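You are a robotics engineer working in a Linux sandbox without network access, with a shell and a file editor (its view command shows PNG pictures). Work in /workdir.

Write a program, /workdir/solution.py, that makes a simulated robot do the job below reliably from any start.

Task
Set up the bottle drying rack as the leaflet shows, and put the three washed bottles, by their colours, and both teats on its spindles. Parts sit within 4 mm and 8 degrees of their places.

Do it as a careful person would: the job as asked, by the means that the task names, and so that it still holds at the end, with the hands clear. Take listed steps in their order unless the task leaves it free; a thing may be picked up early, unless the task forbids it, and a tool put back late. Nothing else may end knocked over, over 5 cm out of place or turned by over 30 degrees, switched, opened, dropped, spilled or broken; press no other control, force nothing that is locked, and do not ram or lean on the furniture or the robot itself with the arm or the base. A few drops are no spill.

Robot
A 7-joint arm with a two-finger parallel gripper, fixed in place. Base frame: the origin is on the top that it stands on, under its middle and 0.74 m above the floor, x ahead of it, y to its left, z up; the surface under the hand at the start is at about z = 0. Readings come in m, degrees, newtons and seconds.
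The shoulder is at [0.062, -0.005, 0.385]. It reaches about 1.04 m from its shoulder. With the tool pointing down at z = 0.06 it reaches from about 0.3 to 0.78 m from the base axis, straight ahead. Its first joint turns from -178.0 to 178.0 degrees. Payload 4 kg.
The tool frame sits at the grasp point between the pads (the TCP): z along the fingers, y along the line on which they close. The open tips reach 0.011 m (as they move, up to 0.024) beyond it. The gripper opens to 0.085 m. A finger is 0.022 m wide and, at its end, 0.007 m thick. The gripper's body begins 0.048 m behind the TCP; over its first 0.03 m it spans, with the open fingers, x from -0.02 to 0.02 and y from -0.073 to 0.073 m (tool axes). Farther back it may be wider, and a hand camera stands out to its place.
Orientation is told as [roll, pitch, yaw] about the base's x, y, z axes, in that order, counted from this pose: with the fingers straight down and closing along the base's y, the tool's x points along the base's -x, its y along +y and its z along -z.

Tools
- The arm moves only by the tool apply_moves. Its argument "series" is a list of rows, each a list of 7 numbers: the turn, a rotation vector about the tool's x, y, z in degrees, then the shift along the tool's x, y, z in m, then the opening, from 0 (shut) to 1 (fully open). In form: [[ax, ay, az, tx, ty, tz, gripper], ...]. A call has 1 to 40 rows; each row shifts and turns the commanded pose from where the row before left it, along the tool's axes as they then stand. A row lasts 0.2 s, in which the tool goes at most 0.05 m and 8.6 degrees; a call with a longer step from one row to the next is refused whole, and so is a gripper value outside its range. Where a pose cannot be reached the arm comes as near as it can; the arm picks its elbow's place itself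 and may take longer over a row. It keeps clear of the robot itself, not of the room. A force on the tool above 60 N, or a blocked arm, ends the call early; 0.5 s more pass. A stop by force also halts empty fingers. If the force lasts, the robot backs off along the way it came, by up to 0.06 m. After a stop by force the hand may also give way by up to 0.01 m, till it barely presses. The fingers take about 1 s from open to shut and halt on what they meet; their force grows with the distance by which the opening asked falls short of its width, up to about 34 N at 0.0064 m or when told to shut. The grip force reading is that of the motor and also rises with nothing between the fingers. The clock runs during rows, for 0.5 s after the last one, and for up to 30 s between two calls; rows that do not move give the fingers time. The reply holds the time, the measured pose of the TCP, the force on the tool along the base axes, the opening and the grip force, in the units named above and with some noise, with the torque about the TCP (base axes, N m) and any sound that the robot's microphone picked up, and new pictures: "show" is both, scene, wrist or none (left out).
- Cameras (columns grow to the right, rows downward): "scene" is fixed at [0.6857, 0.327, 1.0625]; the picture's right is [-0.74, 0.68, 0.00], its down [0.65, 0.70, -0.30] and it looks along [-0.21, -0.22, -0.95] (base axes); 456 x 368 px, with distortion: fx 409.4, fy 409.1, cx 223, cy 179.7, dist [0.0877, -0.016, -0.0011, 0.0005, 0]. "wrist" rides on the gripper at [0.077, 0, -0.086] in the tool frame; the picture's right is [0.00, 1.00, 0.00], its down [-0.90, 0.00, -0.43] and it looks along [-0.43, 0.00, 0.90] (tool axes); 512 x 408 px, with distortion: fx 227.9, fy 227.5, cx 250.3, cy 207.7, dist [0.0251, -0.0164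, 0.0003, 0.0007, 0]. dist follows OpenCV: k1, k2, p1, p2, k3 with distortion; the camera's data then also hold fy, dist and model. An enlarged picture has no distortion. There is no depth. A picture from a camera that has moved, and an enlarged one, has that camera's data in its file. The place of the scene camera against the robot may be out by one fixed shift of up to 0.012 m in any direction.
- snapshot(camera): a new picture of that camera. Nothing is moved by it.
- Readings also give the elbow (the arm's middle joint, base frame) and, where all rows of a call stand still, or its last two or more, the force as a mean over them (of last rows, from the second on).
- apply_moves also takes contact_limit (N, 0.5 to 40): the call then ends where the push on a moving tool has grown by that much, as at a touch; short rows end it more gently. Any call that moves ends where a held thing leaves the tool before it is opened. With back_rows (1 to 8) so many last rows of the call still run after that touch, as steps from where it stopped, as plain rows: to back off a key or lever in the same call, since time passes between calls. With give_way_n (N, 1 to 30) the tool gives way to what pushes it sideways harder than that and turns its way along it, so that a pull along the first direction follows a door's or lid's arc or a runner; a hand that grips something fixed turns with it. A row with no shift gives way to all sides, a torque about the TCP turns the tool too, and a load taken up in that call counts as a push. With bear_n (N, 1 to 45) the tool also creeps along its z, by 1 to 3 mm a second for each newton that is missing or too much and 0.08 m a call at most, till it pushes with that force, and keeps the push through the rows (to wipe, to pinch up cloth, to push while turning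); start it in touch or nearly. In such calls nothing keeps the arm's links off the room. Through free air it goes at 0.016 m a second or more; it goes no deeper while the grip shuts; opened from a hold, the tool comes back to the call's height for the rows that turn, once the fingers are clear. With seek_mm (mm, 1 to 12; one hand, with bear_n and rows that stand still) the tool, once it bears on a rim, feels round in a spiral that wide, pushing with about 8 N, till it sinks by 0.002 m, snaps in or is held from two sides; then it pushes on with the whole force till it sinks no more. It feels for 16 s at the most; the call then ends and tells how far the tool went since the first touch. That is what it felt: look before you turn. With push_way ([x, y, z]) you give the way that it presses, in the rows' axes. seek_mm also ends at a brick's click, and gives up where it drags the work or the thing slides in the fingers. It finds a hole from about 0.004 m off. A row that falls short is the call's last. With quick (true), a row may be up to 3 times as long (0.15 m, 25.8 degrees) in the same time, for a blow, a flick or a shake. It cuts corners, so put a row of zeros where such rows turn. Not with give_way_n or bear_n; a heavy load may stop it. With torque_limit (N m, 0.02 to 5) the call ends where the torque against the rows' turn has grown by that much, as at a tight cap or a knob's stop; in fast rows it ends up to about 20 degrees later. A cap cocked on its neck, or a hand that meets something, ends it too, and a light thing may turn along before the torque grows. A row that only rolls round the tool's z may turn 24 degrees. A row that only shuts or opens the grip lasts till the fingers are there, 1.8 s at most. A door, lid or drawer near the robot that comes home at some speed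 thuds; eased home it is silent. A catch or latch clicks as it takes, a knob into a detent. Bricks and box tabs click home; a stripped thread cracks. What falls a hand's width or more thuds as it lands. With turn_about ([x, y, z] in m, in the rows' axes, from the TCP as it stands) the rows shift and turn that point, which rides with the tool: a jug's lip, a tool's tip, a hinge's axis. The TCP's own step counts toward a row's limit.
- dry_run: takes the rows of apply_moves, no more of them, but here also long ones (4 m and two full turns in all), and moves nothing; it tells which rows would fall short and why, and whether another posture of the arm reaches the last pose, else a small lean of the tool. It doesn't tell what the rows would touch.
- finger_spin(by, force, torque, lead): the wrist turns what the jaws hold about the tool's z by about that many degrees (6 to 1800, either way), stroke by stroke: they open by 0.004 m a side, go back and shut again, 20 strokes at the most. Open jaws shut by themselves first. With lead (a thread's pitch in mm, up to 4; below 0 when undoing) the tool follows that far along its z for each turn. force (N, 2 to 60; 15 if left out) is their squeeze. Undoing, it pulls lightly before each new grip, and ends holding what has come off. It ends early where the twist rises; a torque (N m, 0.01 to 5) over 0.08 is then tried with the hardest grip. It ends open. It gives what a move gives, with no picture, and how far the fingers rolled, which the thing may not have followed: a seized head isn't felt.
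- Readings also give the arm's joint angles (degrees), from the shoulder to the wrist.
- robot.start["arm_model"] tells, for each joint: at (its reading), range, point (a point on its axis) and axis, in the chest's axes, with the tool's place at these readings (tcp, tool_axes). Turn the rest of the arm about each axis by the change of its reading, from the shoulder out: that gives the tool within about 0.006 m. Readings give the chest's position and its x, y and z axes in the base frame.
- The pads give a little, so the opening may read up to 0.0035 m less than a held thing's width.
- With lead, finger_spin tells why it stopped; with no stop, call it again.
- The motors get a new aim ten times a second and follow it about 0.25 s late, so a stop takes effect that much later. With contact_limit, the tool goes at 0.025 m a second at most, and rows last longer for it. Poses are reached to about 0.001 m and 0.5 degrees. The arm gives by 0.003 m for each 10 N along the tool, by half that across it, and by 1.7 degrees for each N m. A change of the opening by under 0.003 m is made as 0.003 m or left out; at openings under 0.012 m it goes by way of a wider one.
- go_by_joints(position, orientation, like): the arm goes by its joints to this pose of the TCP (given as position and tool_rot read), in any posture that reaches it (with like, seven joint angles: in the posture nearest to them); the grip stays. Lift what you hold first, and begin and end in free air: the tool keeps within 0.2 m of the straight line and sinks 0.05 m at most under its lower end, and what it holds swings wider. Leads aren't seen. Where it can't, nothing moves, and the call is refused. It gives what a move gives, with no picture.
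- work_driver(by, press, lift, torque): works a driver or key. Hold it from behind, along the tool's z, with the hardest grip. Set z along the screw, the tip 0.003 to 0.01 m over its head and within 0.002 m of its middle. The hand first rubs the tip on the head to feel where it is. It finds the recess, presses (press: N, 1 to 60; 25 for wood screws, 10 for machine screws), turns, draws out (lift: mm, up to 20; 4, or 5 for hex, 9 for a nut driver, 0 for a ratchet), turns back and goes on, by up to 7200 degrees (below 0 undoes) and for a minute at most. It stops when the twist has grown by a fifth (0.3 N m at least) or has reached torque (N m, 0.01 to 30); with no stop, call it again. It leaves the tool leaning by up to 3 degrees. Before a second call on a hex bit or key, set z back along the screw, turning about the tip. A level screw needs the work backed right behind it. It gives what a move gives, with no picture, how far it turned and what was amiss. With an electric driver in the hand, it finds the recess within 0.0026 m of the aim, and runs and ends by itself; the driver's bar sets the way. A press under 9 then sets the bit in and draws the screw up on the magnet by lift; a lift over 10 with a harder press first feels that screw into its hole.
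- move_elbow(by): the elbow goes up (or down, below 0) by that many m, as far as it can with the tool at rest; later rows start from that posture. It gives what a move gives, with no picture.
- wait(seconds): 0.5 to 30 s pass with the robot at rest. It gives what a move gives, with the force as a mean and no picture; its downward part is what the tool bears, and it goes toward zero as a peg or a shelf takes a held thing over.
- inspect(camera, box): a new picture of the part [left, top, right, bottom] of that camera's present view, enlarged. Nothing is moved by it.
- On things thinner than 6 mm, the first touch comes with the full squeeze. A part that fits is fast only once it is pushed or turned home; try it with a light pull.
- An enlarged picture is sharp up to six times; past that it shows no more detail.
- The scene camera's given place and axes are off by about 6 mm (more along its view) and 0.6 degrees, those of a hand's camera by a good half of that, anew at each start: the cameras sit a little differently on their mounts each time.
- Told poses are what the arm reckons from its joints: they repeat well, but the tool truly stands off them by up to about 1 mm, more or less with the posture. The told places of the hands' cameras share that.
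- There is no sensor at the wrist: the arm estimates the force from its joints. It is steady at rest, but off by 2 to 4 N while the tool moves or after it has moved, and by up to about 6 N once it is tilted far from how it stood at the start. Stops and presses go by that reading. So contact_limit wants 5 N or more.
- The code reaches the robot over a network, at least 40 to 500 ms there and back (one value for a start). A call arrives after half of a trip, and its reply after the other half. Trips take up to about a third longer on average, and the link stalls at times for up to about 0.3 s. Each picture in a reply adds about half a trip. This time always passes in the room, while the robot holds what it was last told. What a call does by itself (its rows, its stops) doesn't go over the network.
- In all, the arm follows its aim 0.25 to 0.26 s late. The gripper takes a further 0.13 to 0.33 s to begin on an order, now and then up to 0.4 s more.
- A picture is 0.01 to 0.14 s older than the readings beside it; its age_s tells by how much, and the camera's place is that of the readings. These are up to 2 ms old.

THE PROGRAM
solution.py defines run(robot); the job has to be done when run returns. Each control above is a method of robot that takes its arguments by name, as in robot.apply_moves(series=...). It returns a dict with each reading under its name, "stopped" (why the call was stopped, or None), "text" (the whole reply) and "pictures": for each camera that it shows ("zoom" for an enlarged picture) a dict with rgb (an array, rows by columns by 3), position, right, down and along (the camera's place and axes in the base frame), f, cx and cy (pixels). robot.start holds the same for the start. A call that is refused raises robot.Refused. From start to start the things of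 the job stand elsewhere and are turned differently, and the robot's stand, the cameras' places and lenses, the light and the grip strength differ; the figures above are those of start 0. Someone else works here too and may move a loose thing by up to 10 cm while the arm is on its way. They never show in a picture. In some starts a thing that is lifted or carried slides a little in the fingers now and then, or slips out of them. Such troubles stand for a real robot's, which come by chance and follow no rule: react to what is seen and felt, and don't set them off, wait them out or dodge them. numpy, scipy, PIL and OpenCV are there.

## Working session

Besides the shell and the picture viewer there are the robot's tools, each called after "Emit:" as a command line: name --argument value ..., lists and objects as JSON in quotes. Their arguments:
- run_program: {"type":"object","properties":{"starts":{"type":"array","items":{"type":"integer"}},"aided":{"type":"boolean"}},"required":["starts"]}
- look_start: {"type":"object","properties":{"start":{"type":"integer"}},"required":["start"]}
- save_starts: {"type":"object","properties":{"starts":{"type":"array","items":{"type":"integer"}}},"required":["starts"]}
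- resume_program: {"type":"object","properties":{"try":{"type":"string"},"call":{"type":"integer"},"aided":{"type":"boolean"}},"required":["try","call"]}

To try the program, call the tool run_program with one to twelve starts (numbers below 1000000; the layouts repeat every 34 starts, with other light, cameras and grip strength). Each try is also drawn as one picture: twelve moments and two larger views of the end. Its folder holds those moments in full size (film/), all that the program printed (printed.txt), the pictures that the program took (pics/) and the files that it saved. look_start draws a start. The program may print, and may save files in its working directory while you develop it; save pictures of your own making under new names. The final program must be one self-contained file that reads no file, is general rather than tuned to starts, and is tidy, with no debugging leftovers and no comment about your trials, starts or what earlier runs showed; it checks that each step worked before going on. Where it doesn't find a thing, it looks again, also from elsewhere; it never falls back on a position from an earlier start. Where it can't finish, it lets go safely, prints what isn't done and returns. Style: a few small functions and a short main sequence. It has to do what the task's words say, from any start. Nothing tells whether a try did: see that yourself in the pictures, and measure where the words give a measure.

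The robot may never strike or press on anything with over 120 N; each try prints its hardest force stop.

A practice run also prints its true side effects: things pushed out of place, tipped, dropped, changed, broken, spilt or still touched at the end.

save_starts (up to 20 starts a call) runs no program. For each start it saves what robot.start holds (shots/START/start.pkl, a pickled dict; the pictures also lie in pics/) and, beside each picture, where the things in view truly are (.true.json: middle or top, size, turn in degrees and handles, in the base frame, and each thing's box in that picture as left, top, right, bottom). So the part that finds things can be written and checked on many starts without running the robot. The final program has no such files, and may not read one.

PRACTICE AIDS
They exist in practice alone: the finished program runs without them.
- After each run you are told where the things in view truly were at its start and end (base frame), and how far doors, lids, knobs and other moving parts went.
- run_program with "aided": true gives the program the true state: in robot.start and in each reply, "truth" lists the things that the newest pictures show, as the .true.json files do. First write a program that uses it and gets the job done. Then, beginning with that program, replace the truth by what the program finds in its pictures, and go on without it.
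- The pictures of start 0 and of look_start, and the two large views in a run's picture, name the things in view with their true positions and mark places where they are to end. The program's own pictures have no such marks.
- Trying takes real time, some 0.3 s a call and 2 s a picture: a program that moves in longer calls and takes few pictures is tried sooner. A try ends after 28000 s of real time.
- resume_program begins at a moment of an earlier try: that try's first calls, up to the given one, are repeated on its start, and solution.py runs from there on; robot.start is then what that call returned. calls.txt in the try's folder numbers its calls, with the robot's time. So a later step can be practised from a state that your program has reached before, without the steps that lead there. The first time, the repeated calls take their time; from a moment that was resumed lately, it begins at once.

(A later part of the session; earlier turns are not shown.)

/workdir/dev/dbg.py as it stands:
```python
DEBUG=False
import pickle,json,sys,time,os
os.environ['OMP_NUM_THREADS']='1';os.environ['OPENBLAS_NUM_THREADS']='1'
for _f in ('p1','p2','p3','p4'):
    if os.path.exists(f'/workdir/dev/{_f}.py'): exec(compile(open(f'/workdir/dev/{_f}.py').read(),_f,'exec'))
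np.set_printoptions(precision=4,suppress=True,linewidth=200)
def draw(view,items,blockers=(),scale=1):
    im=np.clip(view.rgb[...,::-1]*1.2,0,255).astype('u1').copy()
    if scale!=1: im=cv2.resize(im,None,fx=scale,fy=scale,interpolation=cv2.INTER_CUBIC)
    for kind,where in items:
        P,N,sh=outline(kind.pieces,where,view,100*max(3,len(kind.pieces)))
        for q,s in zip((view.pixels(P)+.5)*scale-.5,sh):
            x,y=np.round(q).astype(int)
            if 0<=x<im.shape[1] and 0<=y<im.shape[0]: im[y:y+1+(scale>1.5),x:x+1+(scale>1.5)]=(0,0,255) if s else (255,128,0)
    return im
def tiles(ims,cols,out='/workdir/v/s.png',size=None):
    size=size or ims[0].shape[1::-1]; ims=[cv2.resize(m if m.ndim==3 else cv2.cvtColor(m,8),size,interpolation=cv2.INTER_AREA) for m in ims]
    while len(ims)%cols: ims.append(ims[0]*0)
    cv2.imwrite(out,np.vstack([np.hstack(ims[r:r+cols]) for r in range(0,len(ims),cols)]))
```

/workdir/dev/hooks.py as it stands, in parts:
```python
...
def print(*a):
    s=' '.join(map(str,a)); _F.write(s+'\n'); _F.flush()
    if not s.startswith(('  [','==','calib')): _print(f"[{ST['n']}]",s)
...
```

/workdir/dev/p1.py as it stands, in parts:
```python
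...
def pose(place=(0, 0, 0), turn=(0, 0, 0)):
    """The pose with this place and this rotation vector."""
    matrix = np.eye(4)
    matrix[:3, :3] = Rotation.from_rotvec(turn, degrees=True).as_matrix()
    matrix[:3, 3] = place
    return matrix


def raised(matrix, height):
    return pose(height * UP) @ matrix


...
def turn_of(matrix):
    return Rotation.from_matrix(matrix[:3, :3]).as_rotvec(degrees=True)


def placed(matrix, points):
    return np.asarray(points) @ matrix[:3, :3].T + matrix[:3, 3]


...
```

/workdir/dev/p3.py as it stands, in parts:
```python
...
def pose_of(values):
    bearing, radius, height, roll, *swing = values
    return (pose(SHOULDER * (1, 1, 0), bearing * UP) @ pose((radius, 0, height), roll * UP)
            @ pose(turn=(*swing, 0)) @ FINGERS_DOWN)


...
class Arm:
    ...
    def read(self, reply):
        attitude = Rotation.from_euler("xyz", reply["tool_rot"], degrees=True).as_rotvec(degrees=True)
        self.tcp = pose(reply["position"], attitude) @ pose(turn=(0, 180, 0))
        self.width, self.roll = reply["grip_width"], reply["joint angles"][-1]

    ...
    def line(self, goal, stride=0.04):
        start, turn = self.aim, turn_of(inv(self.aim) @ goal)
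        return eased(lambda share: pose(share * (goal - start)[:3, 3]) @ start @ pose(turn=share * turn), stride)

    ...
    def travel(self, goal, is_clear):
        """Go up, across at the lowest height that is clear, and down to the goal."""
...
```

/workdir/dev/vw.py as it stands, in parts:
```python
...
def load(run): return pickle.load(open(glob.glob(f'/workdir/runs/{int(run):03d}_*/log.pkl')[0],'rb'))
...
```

View /workdir/start0/pics/000_scene.png

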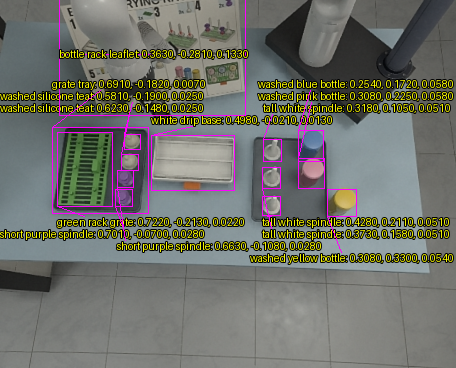

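```bash
cd /workdir; ls runs; ls runs/013_start3 | head; cat runs/013_start3/dev.txt | cut -c1-190 | head -90; cat dev/vw.py; cat dev/x5.py
```

```text
003_start4
004_start4
005_start4
006_start4
007_start4
008_start4
009_start4
010_start4
011_start4
012_start4
013_start0
013_start10
013_start13
013_start3
014_start3
calls.txt
dev.txt
film
film.png
log.pkl
pics
printed.txt
solution.py
  [4] calibrate    drip base     sup 1.00 moved [0.4 0.7 6.4] err [-1.8 -3.2  5.8] lean 0.3/0 yaw 0.1
  [7] calibrate    drip base     sup 1.00 moved [-0.8 -0.7  5.9] err [ 3.5 -4.7  5.3] lean 0.3/0 yaw -0.0
  [10] calibrate    drip base     sup 1.00 moved [-0.3 -1.   6.4] err [4.  1.7 5.9] lean 0.1/0 yaw 0.0
  [13] calibrate    drip base     sup 1.00 moved [-0.2  0.1  6.3] err [-2.4  2.8  5.8] lean 0.1/0 yaw -0.0
calib [2.62, 1.2, 7.3, 0.15, -0.12, 0.4, 2.42, -4.31, 0.11] std 0.27
== grate t=21.9 call 13
  [16] approach     grate         sup 1.00 moved [ 0.5 -0.2  1.2] err [ 1.1 -1.9 -0.8] lean 0.0/0 yaw -0.0
  [19] pick         grate         sup 1.00 moved [-0.3 -0.1  0.1] err [ 0.8 -2.  -0.7] lean 0.0/0 yaw -0.1
  [21] feel left [-0.3  0.   0.5] F [-1.1, -0.4, 2.0] stop False stance [-72.7 379.2  41.2 -17.4   0.  -10. ] j7 14.1
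  [22] grip 13.9 39.4
  [24] measure_rack drip base     sup 1.00 moved [0.5 0.5 0. ] err [ 1.2 -0.3 -0.5] lean 0.0/0 yaw -0.5
  [25] measure_held grate         sup 0.99 moved [ 1.8 -1.  -0.9] err [ 0.6 -0.7 -1.2] lean 0.5/1 yaw 0.4
  [27] feel left [-0.5 -1.   2. ] F [1.1, 2.6, 6.1] stop False stance [ -44.4  540.8   48.4 -138.4    0.2  -10.1] j7 -107.1
  [28] grip 28.1 0.0
  [30] sits         grate         sup 0.92 moved [-0.4 -1.3 -0.4] err [ 0.4 -0.4 -0.4] lean 1.0/0 yaw 0.3
== tall spindle t=54.8 call 30
  [33] approach     tall spindle  sup 0.96 moved [-0.9  0.3  1.8] err [ 0.3 -0.4 -0.2] lean 0.1/0
  [36] pick         tall spindle  sup 0.98 moved [ 0.  -0.6 -0.4] err [ 0.3 -1.1 -0.6] lean 0.2/0
  [38] feel left [ 0.9 -0.3  1. ] F [0.2, 1.3, 2.0] stop False stance [-37.3 721.7  89.4 -52.9   0.1  -9.9] j7 -39.7
  [39] grip 12.1 38.6
  [41] measure_rack grate         sup 0.89 moved [ 0.5 -2.9  0. ] err [ 1.1 -2.2  0. ] lean 0.0/0 yaw 0.3
  [42] measure_held tall spindle  sup 0.95 moved [-0.4 -0.6  0.5] err [ 1.2 -2.1  0.4] lean 0.5/0
  [44] feel left [ 0.6 -0.2 16. ] F [0.3, 0.8, 3.8] stop True stance [-45.2 450.6 103.9  -2.4  -0.  -11.1] j7 47.9
t=86.5 STOP stopped in row 2: it sank and bears again, or is held from two sides; the commanded pose is now the measured one [ 375.6 -316.9  107.8]
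seek [ -2.7   2.9 -12.1] stopped in row 2: it sank and bears again, or is held from two sides; the commanded pose is now the measured one
  [46] grip 26.4 0.0
  [48] sits         tall spindle  sup 0.88 moved [-1.9  1.6  0.4] err [ 1.  -1.3  0.4] lean 1.3/0
Setback: the tall spindle does not sit right
  [49] grip 40.5 0.1
  [54] approach     tall spindle  sup 0.89 moved [0.9 0.7 2. ] err [ 0.9 -0.5 -0. ] lean 0.1/0
  [55] grip 26.4 0.1
  [57] pick         tall spindle  sup 0.83 moved [ 0.2 -0.1  0.4] err [ 1.1 -0.6  0.4] lean 0.1/0
  [59] feel left [ 0.5  0.4 -0.7] F [0.4, 0.3, 3.5] stop False stance [-26.3 641.6  88.4 116.5  -0.1   0. ] j7 120.9
  [60] grip 12.1 38.8
  [62] measure_rack grate         sup 0.99 moved [-1.3  2.5 -0.5] err [ 1.8 -1.7 -0.5] lean 0.0/0 yaw 0.5
  [63] measure_held tall spindle  sup 0.87 moved [ 1.  -2.  -0.4] err [ 2.2 -2.7 -0. ] lean 0.1/1
Setback: the arm fell short
.py", line 821, in mount
    self.recover()
    ~~~~~~~~~~~~^^
  File "solution.py", line 829, in recover
    self.arm.go(raised(self.arm.tcp, 0.05))
    ~~~~~~~~~~~^^^^^^^^^^^^^^^^^^^^^^^^^^^^
  File "solution.py", line 486, in go
    self.move(self.line(goal))
    ~~~~~~~~~^^^^^^^^^^^^^^^^^
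  File "solution.py", line 483, in move
    raise Setback(stopped)
<run_path>.Setback: the arm fell short

end t 120.4 calls 65
exec(open('/workdir/dev/dbg.py').read())
import glob
KINDS={k.name:k for k in (BASE,GRATE,TALL,SHORT,TEAT,PINK,BLUE,YELLOW,LEAFLET)}
def load(run): return pickle.load(open(glob.glob(f'/workdir/runs/{int(run):03d}_*/log.pkl')[0],'rb'))
def VV(e):
    v=View(e['pic'],e['camera'],e['cast']); v.blocked=e['blocked']; v.tcp=e['tcp']; return v
if __name__=='__main__' and len(sys.argv)>2 and sys.argv[0].endswith('vw.py'):
    L=load(sys.argv[1]); sel=sys.argv[2:]; ims=[]; maps='m' in sel
    for e in L:
        if str(e['n']) in sel or e['who'] in sel:
            v=VV(e); k=KINDS[e['kind']]; im=draw(v,[(k,e['W'])],scale=2); cv2.putText(im,f"{e['n']} {e['who']} {e['sup']:.2f}",(10,40),0,1.2,(0,255,255),2); ims.append(im)
            if maps: ims.append((v.likeness(k.colour)*255).astype('u1'))
    c=2 if len(ims)<3 else 3 if len(ims)<7 else 4
    tiles(ims[:12],c,size={2:(640,512),3:(512,410),4:(420,336)}[c])
def pic_of(run,name):
    f=glob.glob(f'/workdir/runs/{int(run):03d}_*/pics/{name}*.png')[0]; d=json.load(open(f[:-4]+'.json')); d['rgb']=cv2.imread(f)[...,::-1]; return d
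def run(robot):
    a=Arm(robot); print(robot.start['joint angles'],stance(a.tcp))
    r=robot.apply_moves(series=[[0,0,0,0,0,0,0]]*2); print(r['position'],r['joint angles'])
    T=a.tcp
    for dz in (-0.01,0.05):
        rows=[[0,0,0,*(T[:3,:3].T@(0,0,dz/3)),0]]*3
        print(robot.dry_run(series=np.array(rows).tolist())['text'][:600])
        r=robot.apply_moves(series=np.array(rows).tolist()); print(r['text'][:700])
```

```bash
cd /workdir; cat dev/dbg.py; cat dev/t4.py; grep -h -i teat runs/01[0-3]_*/dev.txt | cut -c1-150 | head -50; python3 -c "
import json
d=json.load(open('shots/0/pics/000_scene.true.json'))
T=d['things'] if isinstance(d,dict) else d
for t in T: print(t)
"
```

```text
DEBUG=False
import pickle,json,sys,time,os
os.environ['OMP_NUM_THREADS']='1';os.environ['OPENBLAS_NUM_THREADS']='1'
for _f in ('p1','p2','p3','p4'):
    if os.path.exists(f'/workdir/dev/{_f}.py'): exec(compile(open(f'/workdir/dev/{_f}.py').read(),_f,'exec'))
np.set_printoptions(precision=4,suppress=True,linewidth=200)
def draw(view,items,blockers=(),scale=1):
    im=np.clip(view.rgb[...,::-1]*1.2,0,255).astype('u1').copy()
    if scale!=1: im=cv2.resize(im,None,fx=scale,fy=scale,interpolation=cv2.INTER_CUBIC)
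    for kind,where in items:
        P,N,sh=outline(kind.pieces,where,view,100*max(3,len(kind.pieces)))
        for q,s in zip((view.pixels(P)+.5)*scale-.5,sh):
            x,y=np.round(q).astype(int)
            if 0<=x<im.shape[1] and 0<=y<im.shape[0]: im[y:y+1+(scale>1.5),x:x+1+(scale>1.5)]=(0,0,255) if s else (255,128,0)
    return im
def tiles(ims,cols,out='/workdir/v/s.png',size=None):
    size=size or ims[0].shape[1::-1]; ims=[cv2.resize(m if m.ndim==3 else cv2.cvtColor(m,8),size,interpolation=cv2.INTER_AREA) for m in ims]
    while len(ims)%cols: ims.append(ims[0]*0)
    cv2.imwrite(out,np.vstack([np.hstack(ims[r:r+cols]) for r in range(0,len(ims),cols)]))
exec(open('/workdir/dev/dbg.py').read())
L=pickle.load(open('runs/008_start4/log.pkl','rb'))
cast=colour_cast(L[0]['pic']); fix=np.load('/tmp/fix4.npy')
def V(e): return View(e['pic'],camera_pose(e['pic'])@fix,cast)
import scipy.optimize as so
def opt(tag,colour,make,x0,p,skip=()):
    vs=[V(e) for e in L if e['tag']==tag]; x=np.array(x0,float); Ws=[pose(p)]*len(vs)
    for it in range(5):
        k=Kind('k',colour,make(x)); Ws=[fit(k,W,v,(.003,.003,.001,.1,.1,.1),reach=.001 if it else .002)[0] for W,v in zip(Ws,vs)]
        tg=[]
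        for W,v in zip(Ws,vs):
            P,N,sh=outline(k,W,v); o,c=edge_offsets(v,colour,P,N,.0015); m=sh&(c>.3); tg.append((P+o[:,None]*N)[m])
        def res(y):
            k=Kind('k',colour,make(y[:len(x)])); out=[]
            for i,(W,v,Q) in enumerate(zip(Ws,vs,tg)):
                W=pose(y[len(x)+3*i:][:3]*1e-3)@W
                out.append(np.min([((Q-v.eye)@rim_of(placed(W,pc),v.eye)[2].T).max(1) for pc in k.pieces],0)*1e3)
            return np.r_[np.concatenate(out),(y[:len(x)]-x0)*.5,y[len(x):]*.5]
        r=least_squares(res,np.r_[x,np.zeros(3*len(vs))],loss='cauchy',f_scale=.2,diff_step=None,x_scale=1,method='trf',jac='2-point',max_nfev=15); x=r.x[:len(x)]
    print(tag,x.round(1),np.median(abs(r.fun)).round(3),[((W[:3,3]-p)*1e3).round(1) for W in Ws])
opt('teat','cream',lambda x:[lathe((x[0],0),(x[0],x[1])),lathe((x[2],3),(x[3],13),(x[4],18),(x[5],23),(x[6],28)),lathe((x[7],27),(x[8],38),(x[9],41))],[23,3,18.5,18,16.5,12.5,6,5.5,6.3,4],np.array((.2055,-.236,.004)))
opt('short','purple',lambda x:[lathe((x[0]-1,0),(x[0],1),(x[0],x[1]),(8.7,12)),lathe((x[2],12),(x[3],32)),lathe((7.7,32),(x[4],x[5]),(x[4],x[6])),lathe((x[7],40),(x[7],46),(x[8],48))],[17,8,8.7,7.7,19,36,40,11.4,9.5],np.array((.2055,-.346,.004)))
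opt('bottle','yellow',lambda x:[lathe((x[0],0),(x[0],16)),lathe((x[0],x[1]),(x[2],x[3]),(x[4],x[5]),(x[6],108))],[20,16,26,30,26,106,24],np.array((.678,-.336,.004)))
e=[e for e in L if e['tag']=='tall'][1]; v=V(e); print(v.rgb[58:84:2,262].astype(int).T, v.likeness('white')[58:84:2,262].round(2))
== teat t=308.7 call 174
  [177] approach     teat          sup 1.00 moved [ 2.1 -0.1  3.9] err [1.6 0.2 1.4] lean 0.0/0
  [180] pick         teat          sup 1.00 moved [ 0.   0.  -0.1] err [1.6 0.2 1.3] lean 0.0/0
  [186] measure_held teat          sup 0.78 moved [-0.7 -0.2 -1.8] err [ 0.4 -0.3 -0.4] lean 0.3/0
  [191] sits         teat          sup 0.99 moved [ 2.4 -0.5  2.5] err [1.4 0.3 1.3] lean 0.3/0
== teat t=336.8 call 191
  [194] approach     teat          sup 1.00 moved [0.3 0.2 3.2] err [ 1.3 -0.2  0.7] lean 0.0/0
  [197] pick         teat          sup 0.98 moved [0.4 0.  0.6] err [ 1.6 -0.2  1.3] lean 0.0/0
Setback: the fingers did not close on the teat
  [206] approach     teat          sup 1.00 moved [ 1.1 -1.2  3.5] err [ 0.9 -0.4  1. ] lean 0.0/0
  [209] pick         teat          sup 0.99 moved [1.  0.2 0.1] err [ 1.9 -0.2  1.1] lean 0.0/0
  [218] measure_held teat          sup 0.07 moved [-9.4 -1.3 -0.8] err [-19.5 122.9  27.8] lean 0.3/0
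slide teat [-32.1 120.3  28.7] tilt 0 fit err [-19.5 122.9  27.8] lean 0.3/0 0.07
Setback: the teat is not in the fingers as it was
  [223] measure_held teat          sup 0.25 moved [ 5.6 -2.1 -1.8] err [ -4.9 121.2  27.2] lean 0.3/0
slide teat [-31.5 119.6  29. ] tilt 0 fit err [ -4.9 121.2  27.2] lean 0.3/0 0.25
Setback: the teat is not in the fingers as it was
  [228] measure_held teat          sup 0.06 moved [-10.7  -0.8  -0.3] err [-20.7 122.7  28.2] lean 0.3/0
slide teat [-32.  119.7  28.6] tilt 0 fit err [-20.7 122.7  28.2] lean 0.3/0 0.06
Setback: the teat is not in the fingers as it was
== teat t=312.9 call 166
  [169] approach     teat          sup 1.00 moved [2.  0.5 4.5] err [-0.2 -1.   2. ] lean 0.0/0
  [172] pick         teat          sup 1.00 moved [ 0.3  0.1 -0.4] err [ 0.1 -0.9  1.6] lean 0.0/0
Setback: the fingers did not close on the teat
  [181] approach     teat          sup 1.00 moved [2.2 0.3 4.2] err [-0.5 -0.8  1.7] lean 0.0/0
  [184] pick         teat          sup 1.00 moved [ 0.2  0.1 -0.2] err [-0.3 -0.7  1.4] lean 0.0/0
  [190] measure_held teat          sup 0.94 moved [-2.7 -1.3 -2.6] err [-2.  -0.7 -1.8] lean 0.9/0
  [195] sits         teat          sup 0.93 moved [2.1 0.2 3. ] err [ 0.1 -0.   1.7] lean 0.3/0
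Setback: the teat does not sit right
{'name': 'white drip base', 'centre': [0.498, -0.021, 0.013], 'size': [0.22, 0.15, 0.025], 'yaw': 134.0, 'tilt': 0, 'foot_top_z': [0.0, 0.025], 'box': [151, 135, 234, 190]}
{'name': 'green rack grate', 'centre': [0.722, -0.213, 0.022], 'size': [0.21, 0.12, 0.036], 'yaw': -135.0, 'tilt': 0, 'foot_top_z': [0.004, 0.04], 'box': [57, 132, 112, 206]}
{'name': 'tall white spindle', 'centre': [0.428, 0.211, 0.051], 'size': [0.048, 0.046, 0.094], 'yaw': 134.0, 'tilt': 0, 'foot_top_z': [0.004, 0.098], 'box': [262, 196, 280, 215]}
{'name': 'tall white spindle', 'centre': [0.373, 0.158, 0.051], 'size': [0.048, 0.046, 0.094], 'yaw': 134.0, 'tilt': 0, 'foot_top_z': [0.004, 0.098], 'box': [262, 167, 280, 188]}
{'name': 'tall white spindle', 'centre': [0.318, 0.105, 0.051], 'size': [0.048, 0.046, 0.094], 'yaw': 134.0, 'tilt': 0, 'foot_top_z': [0.004, 0.098], 'box': [263, 139, 281, 161]}
{'name': 'short purple spindle', 'centre': [0.701, -0.07, 0.028], 'size': [0.038, 0.037, 0.048], 'yaw': 135.0, 'tilt': 0, 'foot_top_z': [0.004, 0.052], 'box': [115, 189, 132, 206]}
{'name': 'short purple spindle', 'centre': [0.663, -0.108, 0.028], 'size': [0.038, 0.037, 0.048], 'yaw': 135.0, 'tilt': 0, 'foot_top_z': [0.004, 0.052], 'box': [117, 170, 133, 187]}
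{'name': 'washed pink bottle', 'centre': [0.308, 0.225, 0.058], 'size': [0.052, 0.052, 0.108], 'yaw': 134.0, 'tilt': 0, 'foot_top_z': [0.004, 0.112], 'box': [298, 158, 324, 188]}
{'name': 'washed blue bottle', 'centre': [0.254, 0.172, 0.058], 'size': [0.052, 0.052, 0.108], 'yaw': 134.0, 'tilt': 0, 'foot_top_z': [0.004, 0.112], 'box': [298, 130, 323, 161]}
{'name': 'washed yellow bottle', 'centre': [0.308, 0.33, 0.054], 'size': [0.052, 0.052, 0.108], 'yaw': 73.0, 'tilt': 0, 'foot_top_z': [0.0, 0.108], 'box': [327, 189, 356, 216]}
{'name': 'washed silicone teat', 'centre': [0.623, -0.148, 0.025], 'size': [0.046, 0.046, 0.041], 'yaw': 135.0, 'tilt': 0, 'foot_top_z': [0.004, 0.045], 'box': [121, 154, 138, 170]}
{'name': 'washed silicone teat', 'centre': [0.581, -0.19, 0.025], 'size': [0.046, 0.046, 0.041], 'yaw': 135.0, 'tilt': 0, 'foot_top_z': [0.004, 0.045], 'box': [124, 134, 140, 149]}
{'name': 'bottle rack leaflet', 'centre': [0.363, -0.281, 0.133], 'size': [0.42, 0.193, 0.265], 'yaw': 147.0, 'tilt': 0, 'foot_top_z': [0.0, 0.265], 'box': [59, -12, 245, 115]}
{'name': 'grate tray', 'centre': [0.691, -0.182, 0.007], 'size': [0.23, 0.24, 0.014], 'yaw': 135.0, 'tilt': 0, 'foot_top_z': [0.0, 0.014], 'box': [52, 127, 148, 213]}
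```

```bash
cd /workdir; python3 - <<'E'
import re
s=open('dev/vw.py').read()
s=s.replace("def load(run): return pickle.load(open(glob.glob(f'/workdir/runs/{int(run):03d}_*/log.pkl')[0],'rb'))",
"def folder(run):\n    a,_,b=str(run).partition('.'); return glob.glob(f'/workdir/runs/{int(a):03d}_'+(f'start{b}' if b else '*'))[0]\ndef load(run): return pickle.load(open(folder(run)+'/log.pkl','rb'))")
s=s.replace("f'/workdir/runs/{int(run):03d}_*/pics/{name}*.png'","folder(run)+f'/pics/{name}*.png'")
open('dev/vw.py','w').write(s)
E
grep -l teat runs/01[0-3]_*/dev.txt; python3 dev/vw.py 13.10 169 172 190 195
```

```text
runs/013_start10/dev.txt
runs/013_start13/dev.txt
```

View /workdir/v/s.png

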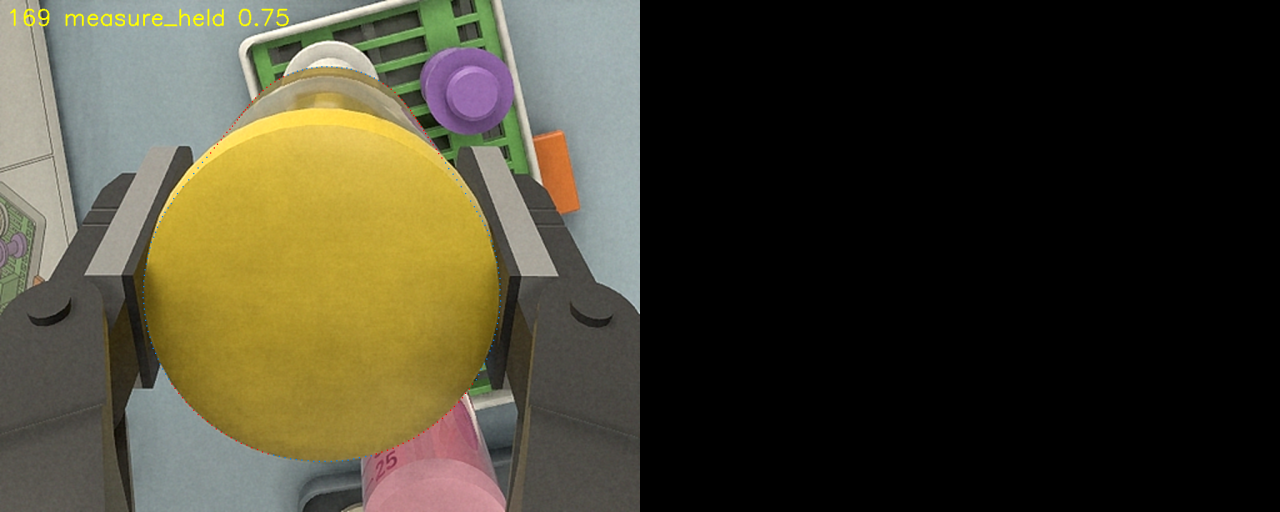

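```bash
cd /workdir; python3 dev/vw.py 13.13 169 172 190 195
```

```text
(no output)
```

View /workdir/v/s.png

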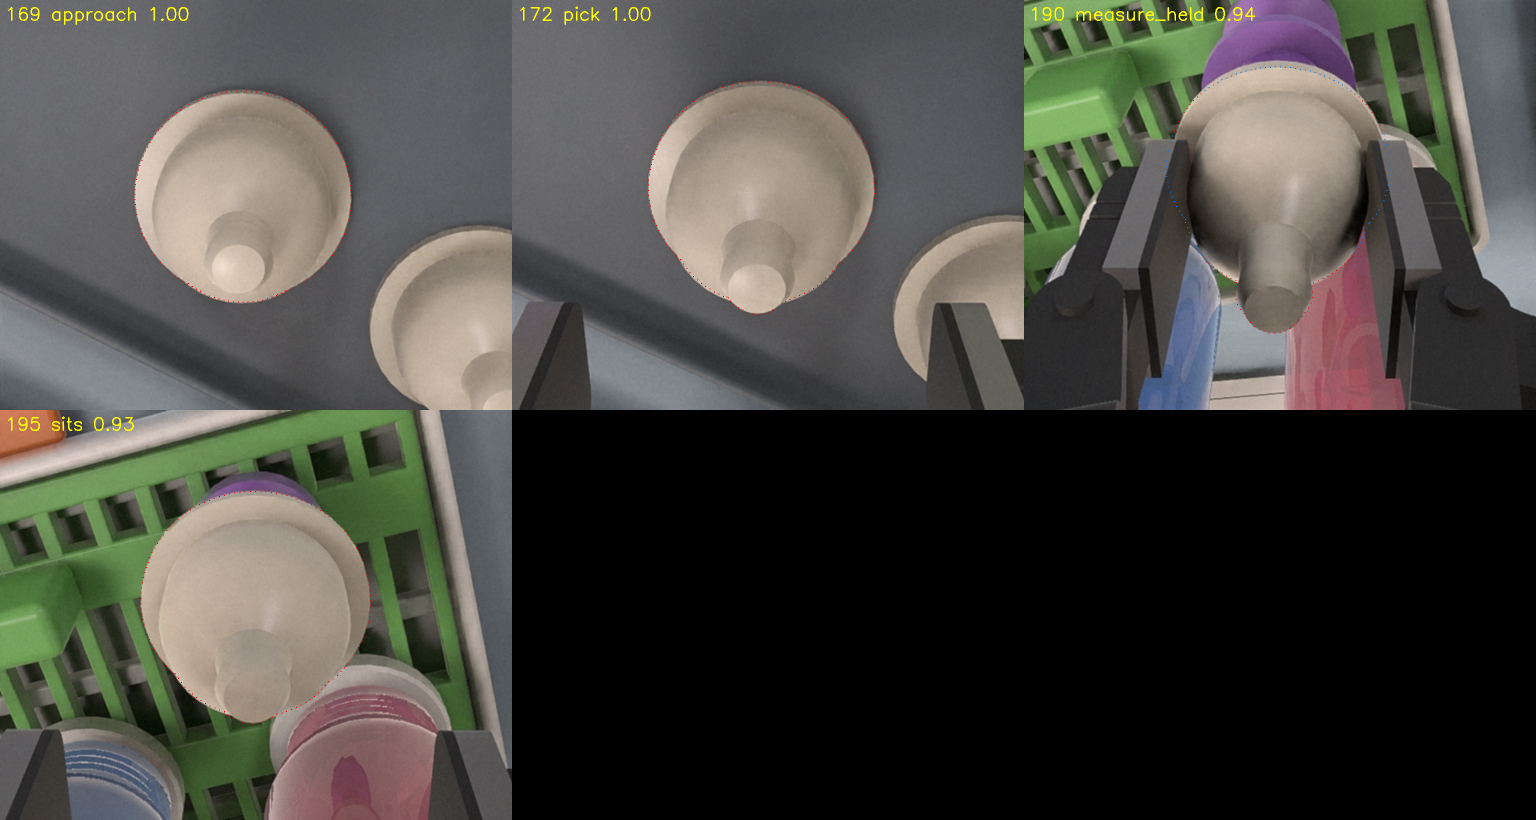

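```bash
cd /workdir; cat > dev/x6.py <<'E'
def run(robot):
    np.set_printoptions(precision=2, suppress=True, linewidth=200)
    a=Arm(robot)
    def raw(goal,stride=.04,**k):
        path=a.line(goal,stride); steps=[inv(s)@g for s,g in zip([a.aim,*path],path)]
        r=robot.apply_moves(series=np.array([[*turn_of(s),*s[:3,3],1] for s in steps]).tolist(),**k); a.read(r); a.aim=goal
    def show(tag,goal): print(f"{tag:8s}",(a.tcp-goal)[:3,3]*1e3, turn_of(a.tcp@inv(goal)), 'foot',(placed(a.tcp-goal,(0,0,.084))*1e3)[:2])
    for st in ([0,.5,.25,0,0,0],[10,.42,.25,70,0,-10]):
        P=pose_of(st); raw(raised(P,.02)); show('go',raised(P,.02))
        raw(P); show('down',P)
        raw(P); show('still',P)
        C=np.eye(4)
        for i in range(2):
            C=pose(placed(P-a.tcp,(0,0,.084)))@C; raw(C@P); show('corr',P)
        for i in range(2):
            raw(C@raised(P,-.004),.0045,contact_limit=10); show('feel4',raised(P,-.004))
            raw(C@raised(P,-.016),.0045,contact_limit=10); show('feel16',raised(P,-.016))
            raw(C@P); show('up',P)
E
cat dev/p1.py dev/p2.py dev/p3.py dev/x6.py > solution.py
```

```text
(no output)
```

Emit:
run_program --starts '[0]' --aided true

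```text
start 0: the program ran to its end; ended at 36 s after 22 calls; force stops 0; side effects: none; picture: runs/015_start0/film.png
truly, at the start (base frame, m): white drip base middle [0.498, -0.021, 0.013], turned 134.0 degrees; green rack grate middle [0.722, -0.213, 0.022], turned -135.0 degrees; tall white spindle middle [0.428, 0.211, 0.051], turned 134.0 degrees; tall white spindle middle [0.373, 0.158, 0.051], turned 134.0 degrees; tall white spindle middle [0.318, 0.105, 0.051], turned 134.0 degrees; short purple spindle middle [0.701, -0.07, 0.028], turned 135.0 degrees; short purple spindle middle [0.663, -0.108, 0.028], turned 135.0 degrees; washed pink bottle middle [0.308, 0.225, 0.058], turned 134.0 degrees; washed blue bottle middle [0.254, 0.172, 0.058], turned 134.0 degrees; washed yellow bottle middle [0.308, 0.33, 0.054], turned 73.0 degrees; washed silicone teat middle [0.623, -0.148, 0.025], turned 135.0 degrees; washed silicone teat middle [0.581, -0.19, 0.025], turned 135.0 degrees; bottle rack leaflet middle [0.363, -0.281, 0.133], turned 147.0 degrees; grate tray middle [0.691, -0.182, 0.007], turned 135.0 degrees
truly, at the end (base frame, m): white drip base middle [0.498, -0.021, 0.013], turned 134.0 degrees; green rack grate middle [0.722, -0.213, 0.022], turned -135.0 degrees; tall white spindle middle [0.428, 0.211, 0.051], turned 134.0 degrees; tall white spindle middle [0.373, 0.158, 0.051], turned 134.0 degrees; tall white spindle middle [0.318, 0.105, 0.051], turned 134.0 degrees; short purple spindle middle [0.701, -0.07, 0.028], turned 135.0 degrees; short purple spindle middle [0.663, -0.108, 0.028], turned 135.0 degrees; washed pink bottle middle [0.308, 0.225, 0.058], turned 134.0 degrees; washed blue bottle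 middle [0.254, 0.172, 0.058], turned 134.0 degrees; washed yellow bottle middle [0.308, 0.33, 0.054], turned 73.0 degrees; washed silicone teat middle [0.623, -0.148, 0.025], turned 135.0 degrees; washed silicone teat middle [0.581, -0.19, 0.025], turned 135.0 degrees
go       [-15.6 -56.9  28.8] [  0.1   -0.06 120.1 ] foot [-15.67 -56.77]
down     [-15.8 -57.3  29.8] [  0.31  -0.18 120.1 ] foot [-16.02 -56.92]
still    [-15.8 -57.3  29.8] [  0.21  -0.12 120.1 ] foot [-15.95 -57.05]
corr     [-73.4 -71.1  -1. ] [ -0.23  -0.15 119.8 ] foot [-73.07 -71.08]
corr     [-171.5  -43.5    0.1] [ -0.33  -0.09 119.7 ] foot [-171.1   -43.61]
feel4    [-171.3  -43.5    0.6] [ -0.21   0.12 119.7 ] foot [-171.15  -43.75]
feel16   [-171.2  -44.3    0. ] [ -0.1    0.06 119.7 ] foot [-171.13  -44.43]
up       [-171.3  -43.7    0.4] [ -0.21   0.12 119.8 ] foot [-171.15  -43.95]
feel4    [-171.2  -43.9    0.3] [ -0.21   0.12 119.7 ] foot [-171.05  -44.15]
feel16   [-171.3  -43.7    0.4] [ -0.1    0.06 119.7 ] foot [-171.23  -43.83]
up       [-171.4  -43.7    0.4] [ -0.17  -0.04 119.8 ] foot [-171.2   -43.75]
go       [  50.68 -241.53   28.5 ] [ -0.01   0.17 119.82] foot [  34.34 -261.02]
down     [  50.58 -241.73   28.2 ] [ -0.01   0.17 119.82] foot [  34.24 -261.22]
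still    [  50.68 -241.83   28.7 ] [ -0.09   0.08 119.82] foot [  34.47 -261.28]
corr     [-159.02 -400.63    0.3 ] [ -0.26   0.06 119.83] foot [-175.04 -420.16]
corr     [-610.42 -457.63   -1.8 ] [ -0.16  -0.19 119.9 ] foot [-626.4  -476.86]
feel4    [-609.82 -458.23   -1.6 ] [ -0.16  -0.19 119.9 ] foot [-625.8  -477.46]
feel16   [-610.22 -458.03   -1.3 ] [ -0.08  -0.09 119.9 ] foot [-626.33 -477.31]
up       [-609.82 -457.63   -1.2 ] [ -0.08  -0.09 119.9 ] foot [-625.93 -476.91]
feel4    [-610.02 -458.03   -1.5 ] [ -0.08  -0.09 119.9 ] foot [-626.13 -477.31]
feel16   [-610.12 -457.63   -1.4 ] [ -0.16  -0.18 119.8 ] foot [-626.1  -476.84]
up       [-610.12 -457.53   -1.2 ] [ -0.08  -0.09 119.9 ] foot [-626.23 -476.81]
```

```bash
cd /workdir; python3 - <<'E'
s=open('dev/x6.py').read()
s=s.replace("raw(raised(P,.02)); show","a.travel(raised(P,.02),lambda t:True); show").replace(".25,0,0,0]",".3,0,0,0]").replace(".25,70",".3,70")
open('dev/x6.py','w').write(s)
E
cat dev/p1.py dev/p2.py dev/p3.py dev/x6.py > solution.py
```

```text
(no output)
```

Emit:
run_program --starts '[0]' --aided true

```text
start 0: the program ran to its end; ended at 37 s after 22 calls; force stops 0; side effects: none; picture: runs/016_start0/film.png
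truly, at the start (base frame, m): white drip base middle [0.498, -0.021, 0.013], turned 134.0 degrees; green rack grate middle [0.722, -0.213, 0.022], turned -135.0 degrees; tall white spindle middle [0.428, 0.211, 0.051], turned 134.0 degrees; tall white spindle middle [0.373, 0.158, 0.051], turned 134.0 degrees; tall white spindle middle [0.318, 0.105, 0.051], turned 134.0 degrees; short purple spindle middle [0.701, -0.07, 0.028], turned 135.0 degrees; short purple spindle middle [0.663, -0.108, 0.028], turned 135.0 degrees; washed pink bottle middle [0.308, 0.225, 0.058], turned 134.0 degrees; washed blue bottle middle [0.254, 0.172, 0.058], turned 134.0 degrees; washed yellow bottle middle [0.308, 0.33, 0.054], turned 73.0 degrees; washed silicone teat middle [0.623, -0.148, 0.025], turned 135.0 degrees; washed silicone teat middle [0.581, -0.19, 0.025], turned 135.0 degrees; bottle rack leaflet middle [0.363, -0.281, 0.133], turned 147.0 degrees; grate tray middle [0.691, -0.182, 0.007], turned 135.0 degrees
truly, at the end (base frame, m): white drip base middle [0.498, -0.021, 0.013], turned 134.0 degrees; green rack grate middle [0.722, -0.213, 0.022], turned -135.0 degrees; tall white spindle middle [0.428, 0.211, 0.051], turned 134.0 degrees; tall white spindle middle [0.373, 0.158, 0.051], turned 134.0 degrees; tall white spindle middle [0.318, 0.105, 0.051], turned 134.0 degrees; short purple spindle middle [0.701, -0.07, 0.028], turned 135.0 degrees; short purple spindle middle [0.663, -0.108, 0.028], turned 135.0 degrees; washed pink bottle middle [0.308, 0.225, 0.058], turned 134.0 degrees; washed blue bottle middle [0.254, 0.172, 0.058], turned 134.0 degrees; washed yellow bottle middle [0.308, 0.33, 0.054], turned 73.0 degrees; washed silicone teat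 middle [0.623, -0.148, 0.025], turned 135.0 degrees; washed silicone teat middle [0.581, -0.19, 0.025], turned 135.0 degrees; washed bottle tray middle [0.34, 0.192, 0.007], turned 134.0 degrees; bottle rack leaflet middle [0.363, -0.281, 0.133], turned 147.0 degrees; grate tray middle [0.691, -0.182, 0.007], turned 135.0 degrees
go       [ 0.  -0.1  0. ] [-0.3  0.1  0.3] foot [-0.14 -0.54]
down     [-0.2 -0.1 -0.3] [-0.2  0.1  0.2] foot [-0.35 -0.39]
still    [ 0.1 -0.2  0.1] [-0.2  0.1  0.2] foot [-0.05 -0.49]
corr     [ 0.1 -0.2  0.1] [-0.2  0.1  0.2] foot [-0.05 -0.49]
corr     [0.2 1.2 0.1] [-0.2  0.1  0.2] foot [0.05 0.91]
feel4    [0.1 1.2 0.1] [-0.2  0.1  0.2] foot [-0.05  0.91]
feel16   [ 0.2  1.  -0.3] [-0.2  0.1  0.2] foot [0.05 0.71]
up       [0.4 1.1 0.1] [-0.2 -0.   0.2] foot [0.4  0.81]
feel4    [ 0.2  1.1 -0.2] [-0.2  0.1  0.2] foot [0.05 0.81]
feel16   [ 0.1  1.  -0.7] [-0.2  0.1  0.2] foot [-0.05  0.71]
up       [0.1 1.2 0.3] [-0.2 -0.   0.2] foot [0.1  0.91]
go       [-0.22  0.07 -0.2 ] [-0.12 -0.08 -0.02] foot [-0.1 -0.1]
down     [0.08 0.27 0.1 ] [-0.1   0.02 -0.1 ] foot [0.08 0.12]
still    [0.08 0.17 0.5 ] [-0.12 -0.08 -0.12] foot [ 0.22 -0.  ]
corr     [-0.02  0.17 -0.6 ] [-0.1   0.02 -0.1 ] foot [-0.02  0.02]
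corr     [-0.62 -0.53  0.5 ] [-0.12 -0.08 -0.12] foot [-0.48 -0.7 ]
feel4    [-0.62 -0.53  0.7 ] [-0.1   0.02 -0.1 ] foot [-0.62 -0.68]
feel16   [-0.92 -0.23  0.5 ] [-0.1   0.02 -0.1 ] foot [-0.92 -0.38]
up       [-0.82 -0.43  0.2 ] [-0.12 -0.08 -0.12] foot [-0.68 -0.6 ]
feel4    [-1.02 -0.43  0.1 ] [-0.1   0.02 -0.1 ] foot [-1.02 -0.58]
feel16   [-0.12 -0.23  0.6 ] [-0.1   0.02 -0.1 ] foot [-0.12 -0.38]
up       [-0.42 -0.23  0.4 ] [-0.12 -0.08 -0.12] foot [-0.28 -0.4 ]
```

```bash
cd /workdir; grep -v "approach\|pick " runs/013_start0/dev.txt | tail -32 | cut -c1-170; sed -n 98,112p runs/013_start0/calls.txt | cut -c1-250; head -3 runs/015_start0/calls.txt | cut -c1-300
```

```text
  [85] feel left [-0.8 -1.2  4.7] F [0.6, -0.9, -0.2] stop True stance [  1.3 364.6  98.6  43.2  -0.1   0.4] j7 32.0
  [86] grip 26.4 0.1
  [88] sits         tall spindle  sup 0.85 moved [-1.2 -1.5 -2.7] err [ 0.  -1.7 -3.3] lean 0.7/0
== short spindle t=153.2 call 88
  [92] grip 52.4 0.0
  [96] feel left [-0.   1.2 -0.4] F [0.9, -2.0, 0.4] stop False stance [-10.1 612.7  46.9 -95.1  -0.   -0. ] j7 -75.4
  [97] grip 37.6 33.8
  [99] measure_rack grate         sup 0.82 moved [0.3 0.4 0. ] err [ 1.1  1.3 -0.4] lean 0.1/0 yaw -0.4
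  [100] measure_held short spindle sup 0.96 moved [1.2 0.3 0.5] err [ 0.6  0.2 -0.4] lean 0.4/0
  [102] feel left [ 0.  -0.2 14.4] F [1.4, -1.9, -1.4] stop True stance [ -5.4 504.1  59.1   5.2  -0.2   0.3] j7 8.5
seek [ -5.2   2.7 -10.3] None
  [104] grip 52.4 0.0
Setback: the arm fell short
  [106] grip 66.4 0.0
  [112] grip 52.4 0.0
  [116] feel left [-0.6  0.3 -0.5] F [2.6, -1.1, -0.1] stop False stance [ -6.2 645.3  47.    5.6  -0.   -0. ] j7 7.9
  [117] grip 37.2 33.9
Setback: the arm fell short
.py", line 821, in mount
    self.recover()
    ~~~~~~~~~~~~^^
  File "solution.py", line 829, in recover
    self.arm.go(raised(self.arm.tcp, 0.05))
    ~~~~~~~~~~~^^^^^^^^^^^^^^^^^^^^^^^^^^^^
  File "solution.py", line 486, in go
    self.move(self.line(goal))
    ~~~~~~~~~^^^^^^^^^^^^^^^^^
  File "solution.py", line 483, in move
    raise Setback(stopped)
<run_path>.Setback: the arm fell short

end t 223.6 calls 119
98 176.6 s apply_moves
99 176.8 s inspect
100 177.3 s inspect
101 178.7 s apply_moves
102 180.8 s apply_moves
103 198.6 s apply_moves
104 200.2 s apply_moves
105 201.7 s apply_moves
106 202.9 s apply_moves
107 204.3 s apply_moves
108 204.4 s snapshot
109 208.1 s apply_moves
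110 208.2 s snapshot
111 208.6 s inspect
112 210.8 s apply_moves
1 2.9 s apply_moves
2 4.1 s apply_moves
3 5.3 s apply_moves
```

```bash
cd /workdir; cat > dev/x7.py <<'E'
def run(robot):
    a=Arm(robot); print(robot.start['text'][:900]); T=a.tcp
    def show(r): print(r['position'],r['tool_rot'],r['contact_force'],r['stopped'],'|',r['text'][:160].replace('\n',' ; '))
    show(robot.apply_moves(series=[[0,0,0,0,0,0,52/85]]))
    for dz in (0.003,0.02,0.03):
        show(robot.apply_moves(series=np.array([[0,0,0,*(T[:3,:3].T@(0,0,dz/3)),52/85]]*3).tolist()))
E
cat dev/p1.py dev/p2.py dev/p3.py dev/x7.py > solution.py
```

```text
(no output)
```

Emit:
resume_program --try "013_start0" --call 103 --aided true

```text
start 0: the program ran to its end; ended at 204 s after 4 calls; force stops 0; side effects: none; picture: runs/017_start0/film.png
truly, at the start (base frame, m): white drip base middle [0.498, -0.021, 0.013], turned 134.0 degrees; green rack grate middle [0.722, -0.213, 0.022], turned -135.0 degrees; tall white spindle middle [0.428, 0.211, 0.051], turned 134.0 degrees; tall white spindle middle [0.373, 0.158, 0.051], turned 134.0 degrees; tall white spindle middle [0.318, 0.105, 0.051], turned 134.0 degrees; short purple spindle middle [0.701, -0.07, 0.028], turned 135.0 degrees; short purple spindle middle [0.663, -0.108, 0.028], turned 135.0 degrees; washed pink bottle middle [0.308, 0.225, 0.058], turned 134.0 degrees; washed blue bottle middle [0.254, 0.172, 0.058], turned 134.0 degrees; washed yellow bottle middle [0.308, 0.33, 0.054], turned 73.0 degrees; washed silicone teat middle [0.623, -0.148, 0.025], turned 135.0 degrees; washed silicone teat middle [0.581, -0.19, 0.025], turned 135.0 degrees; bottle rack leaflet middle [0.363, -0.281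, 0.133], turned 147.0 degrees; grate tray middle [0.691, -0.182, 0.007], turned 135.0 degrees
truly, at the end (base frame, m): white drip base middle [0.5, -0.019, 0.013], turned 136.0 degrees; green rack grate middle [0.492, -0.026, 0.031], turned 136.0 degrees; tall white spindle middle [0.473, -0.045, 0.068], turned 135.0 degrees; tall white spindle middle [0.42, 0.007, 0.068], turned 150.0 degrees; tall white spindle middle [0.526, -0.097, 0.068], turned 148.0 degrees; short purple spindle middle [0.701, -0.07, 0.028], turned 135.0 degrees; short purple spindle middle [0.559, -0.045, 0.045], turned -128.0 degrees; washed pink bottle middle [0.308, 0.225, 0.058], turned 134.0 degrees; washed blue bottle middle [0.254, 0.172, 0.058], turned 134.0 degrees; washed yellow bottle middle [0.308, 0.33, 0.054], turned 73.0 degrees; washed silicone teat middle [0.623, -0.148, 0.025], turned 135.0 degrees; washed silicone teat middle [0.581, -0.19, 0.025], turned 135.0 degrees; grate tray middle [0.691, -0.182, 0.007], turned 135.0 degrees; bottle rack leaflet middle [0.363, -0.281, 0.133], turned 147.0 degrees; washed bottle tray middle [0.34, 0.192, 0.007], turned 134.0 degrees
time: 198.6
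position: [0.5564, -0.0446, 0.0631]
tool_rot: [0.4, 0.5, 178.7]
contact_force: [5.6, -6.5, 5.0]
mean force: [1.1, -3.27, 6.5]
ft_torque: [-0.01, -0.1, -0.11]
grip_width: 0.0368
gripper_force: 33.7
joint angles: [-3.1, 52.3, 3.1, 96.6, -4.1, 30.6, 7.1]
elbow: [0.3919, -0.0229, 0.6421]
joints allow a turn about the tool's z of: [230.0, -220.0]
the tool went since the first touch: [-0.0048, 0.0027, -0.0009]
chest position: [-0.0001, -0.0, 0.3847]
chest axes: [[1.0, 0.0, 0.0002], [0.0, 1.0, 0.0], [-0.0002, 0.0, 1.0]]
[0.5565, -0.0446, 0.0631] [0.5, 0.5, 178.7] [0.0, -1.4, -3.1] None | time: 200.2 ; position: [0.5565, -0.0446, 0.0631] ; tool_rot: [0.5, 0.5, 178.7] ; contact_force: [0.0, -1.4, -3.1] ; mean force: [0.04, -1.52, -2.86] ; ft_torque: [0.08, 
[0.5499, -0.0408, 0.0598] [0.2, -0.5, 179.7] [0.8, -0.7, -0.4] None | time: 201.4 ; position: [0.5499, -0.0408, 0.0598] ; tool_rot: [0.2, -0.5, 179.7] ; contact_force: [0.8, -0.7, -0.4] ; ft_torque: [0.06, 0.18, -0.23] ; grip_width: 0.0524 ; 
[0.5503, -0.0412, 0.0797] [0.2, -0.5, 179.7] [1.8, -1.1, -2.1] None | time: 202.7 ; position: [0.5503, -0.0412, 0.0797] ; tool_rot: [0.2, -0.5, 179.7] ; contact_force: [1.8, -1.1, -2.1] ; ft_torque: [0.31, 0.38, -0.11] ; grip_width: 0.0524 ; 
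[0.5506, -0.0413, 0.1102] [0.2, -0.4, 179.7] [-0.1, -0.7, -1.0] None | time: 203.9 ; position: [0.5506, -0.0413, 0.1102] ; tool_rot: [0.2, -0.4, 179.7] ; contact_force: [-0.1, -0.7, -1.0] ; ft_torque: [0.26, 0.18, -0.21] ; grip_width: 0.0524
```

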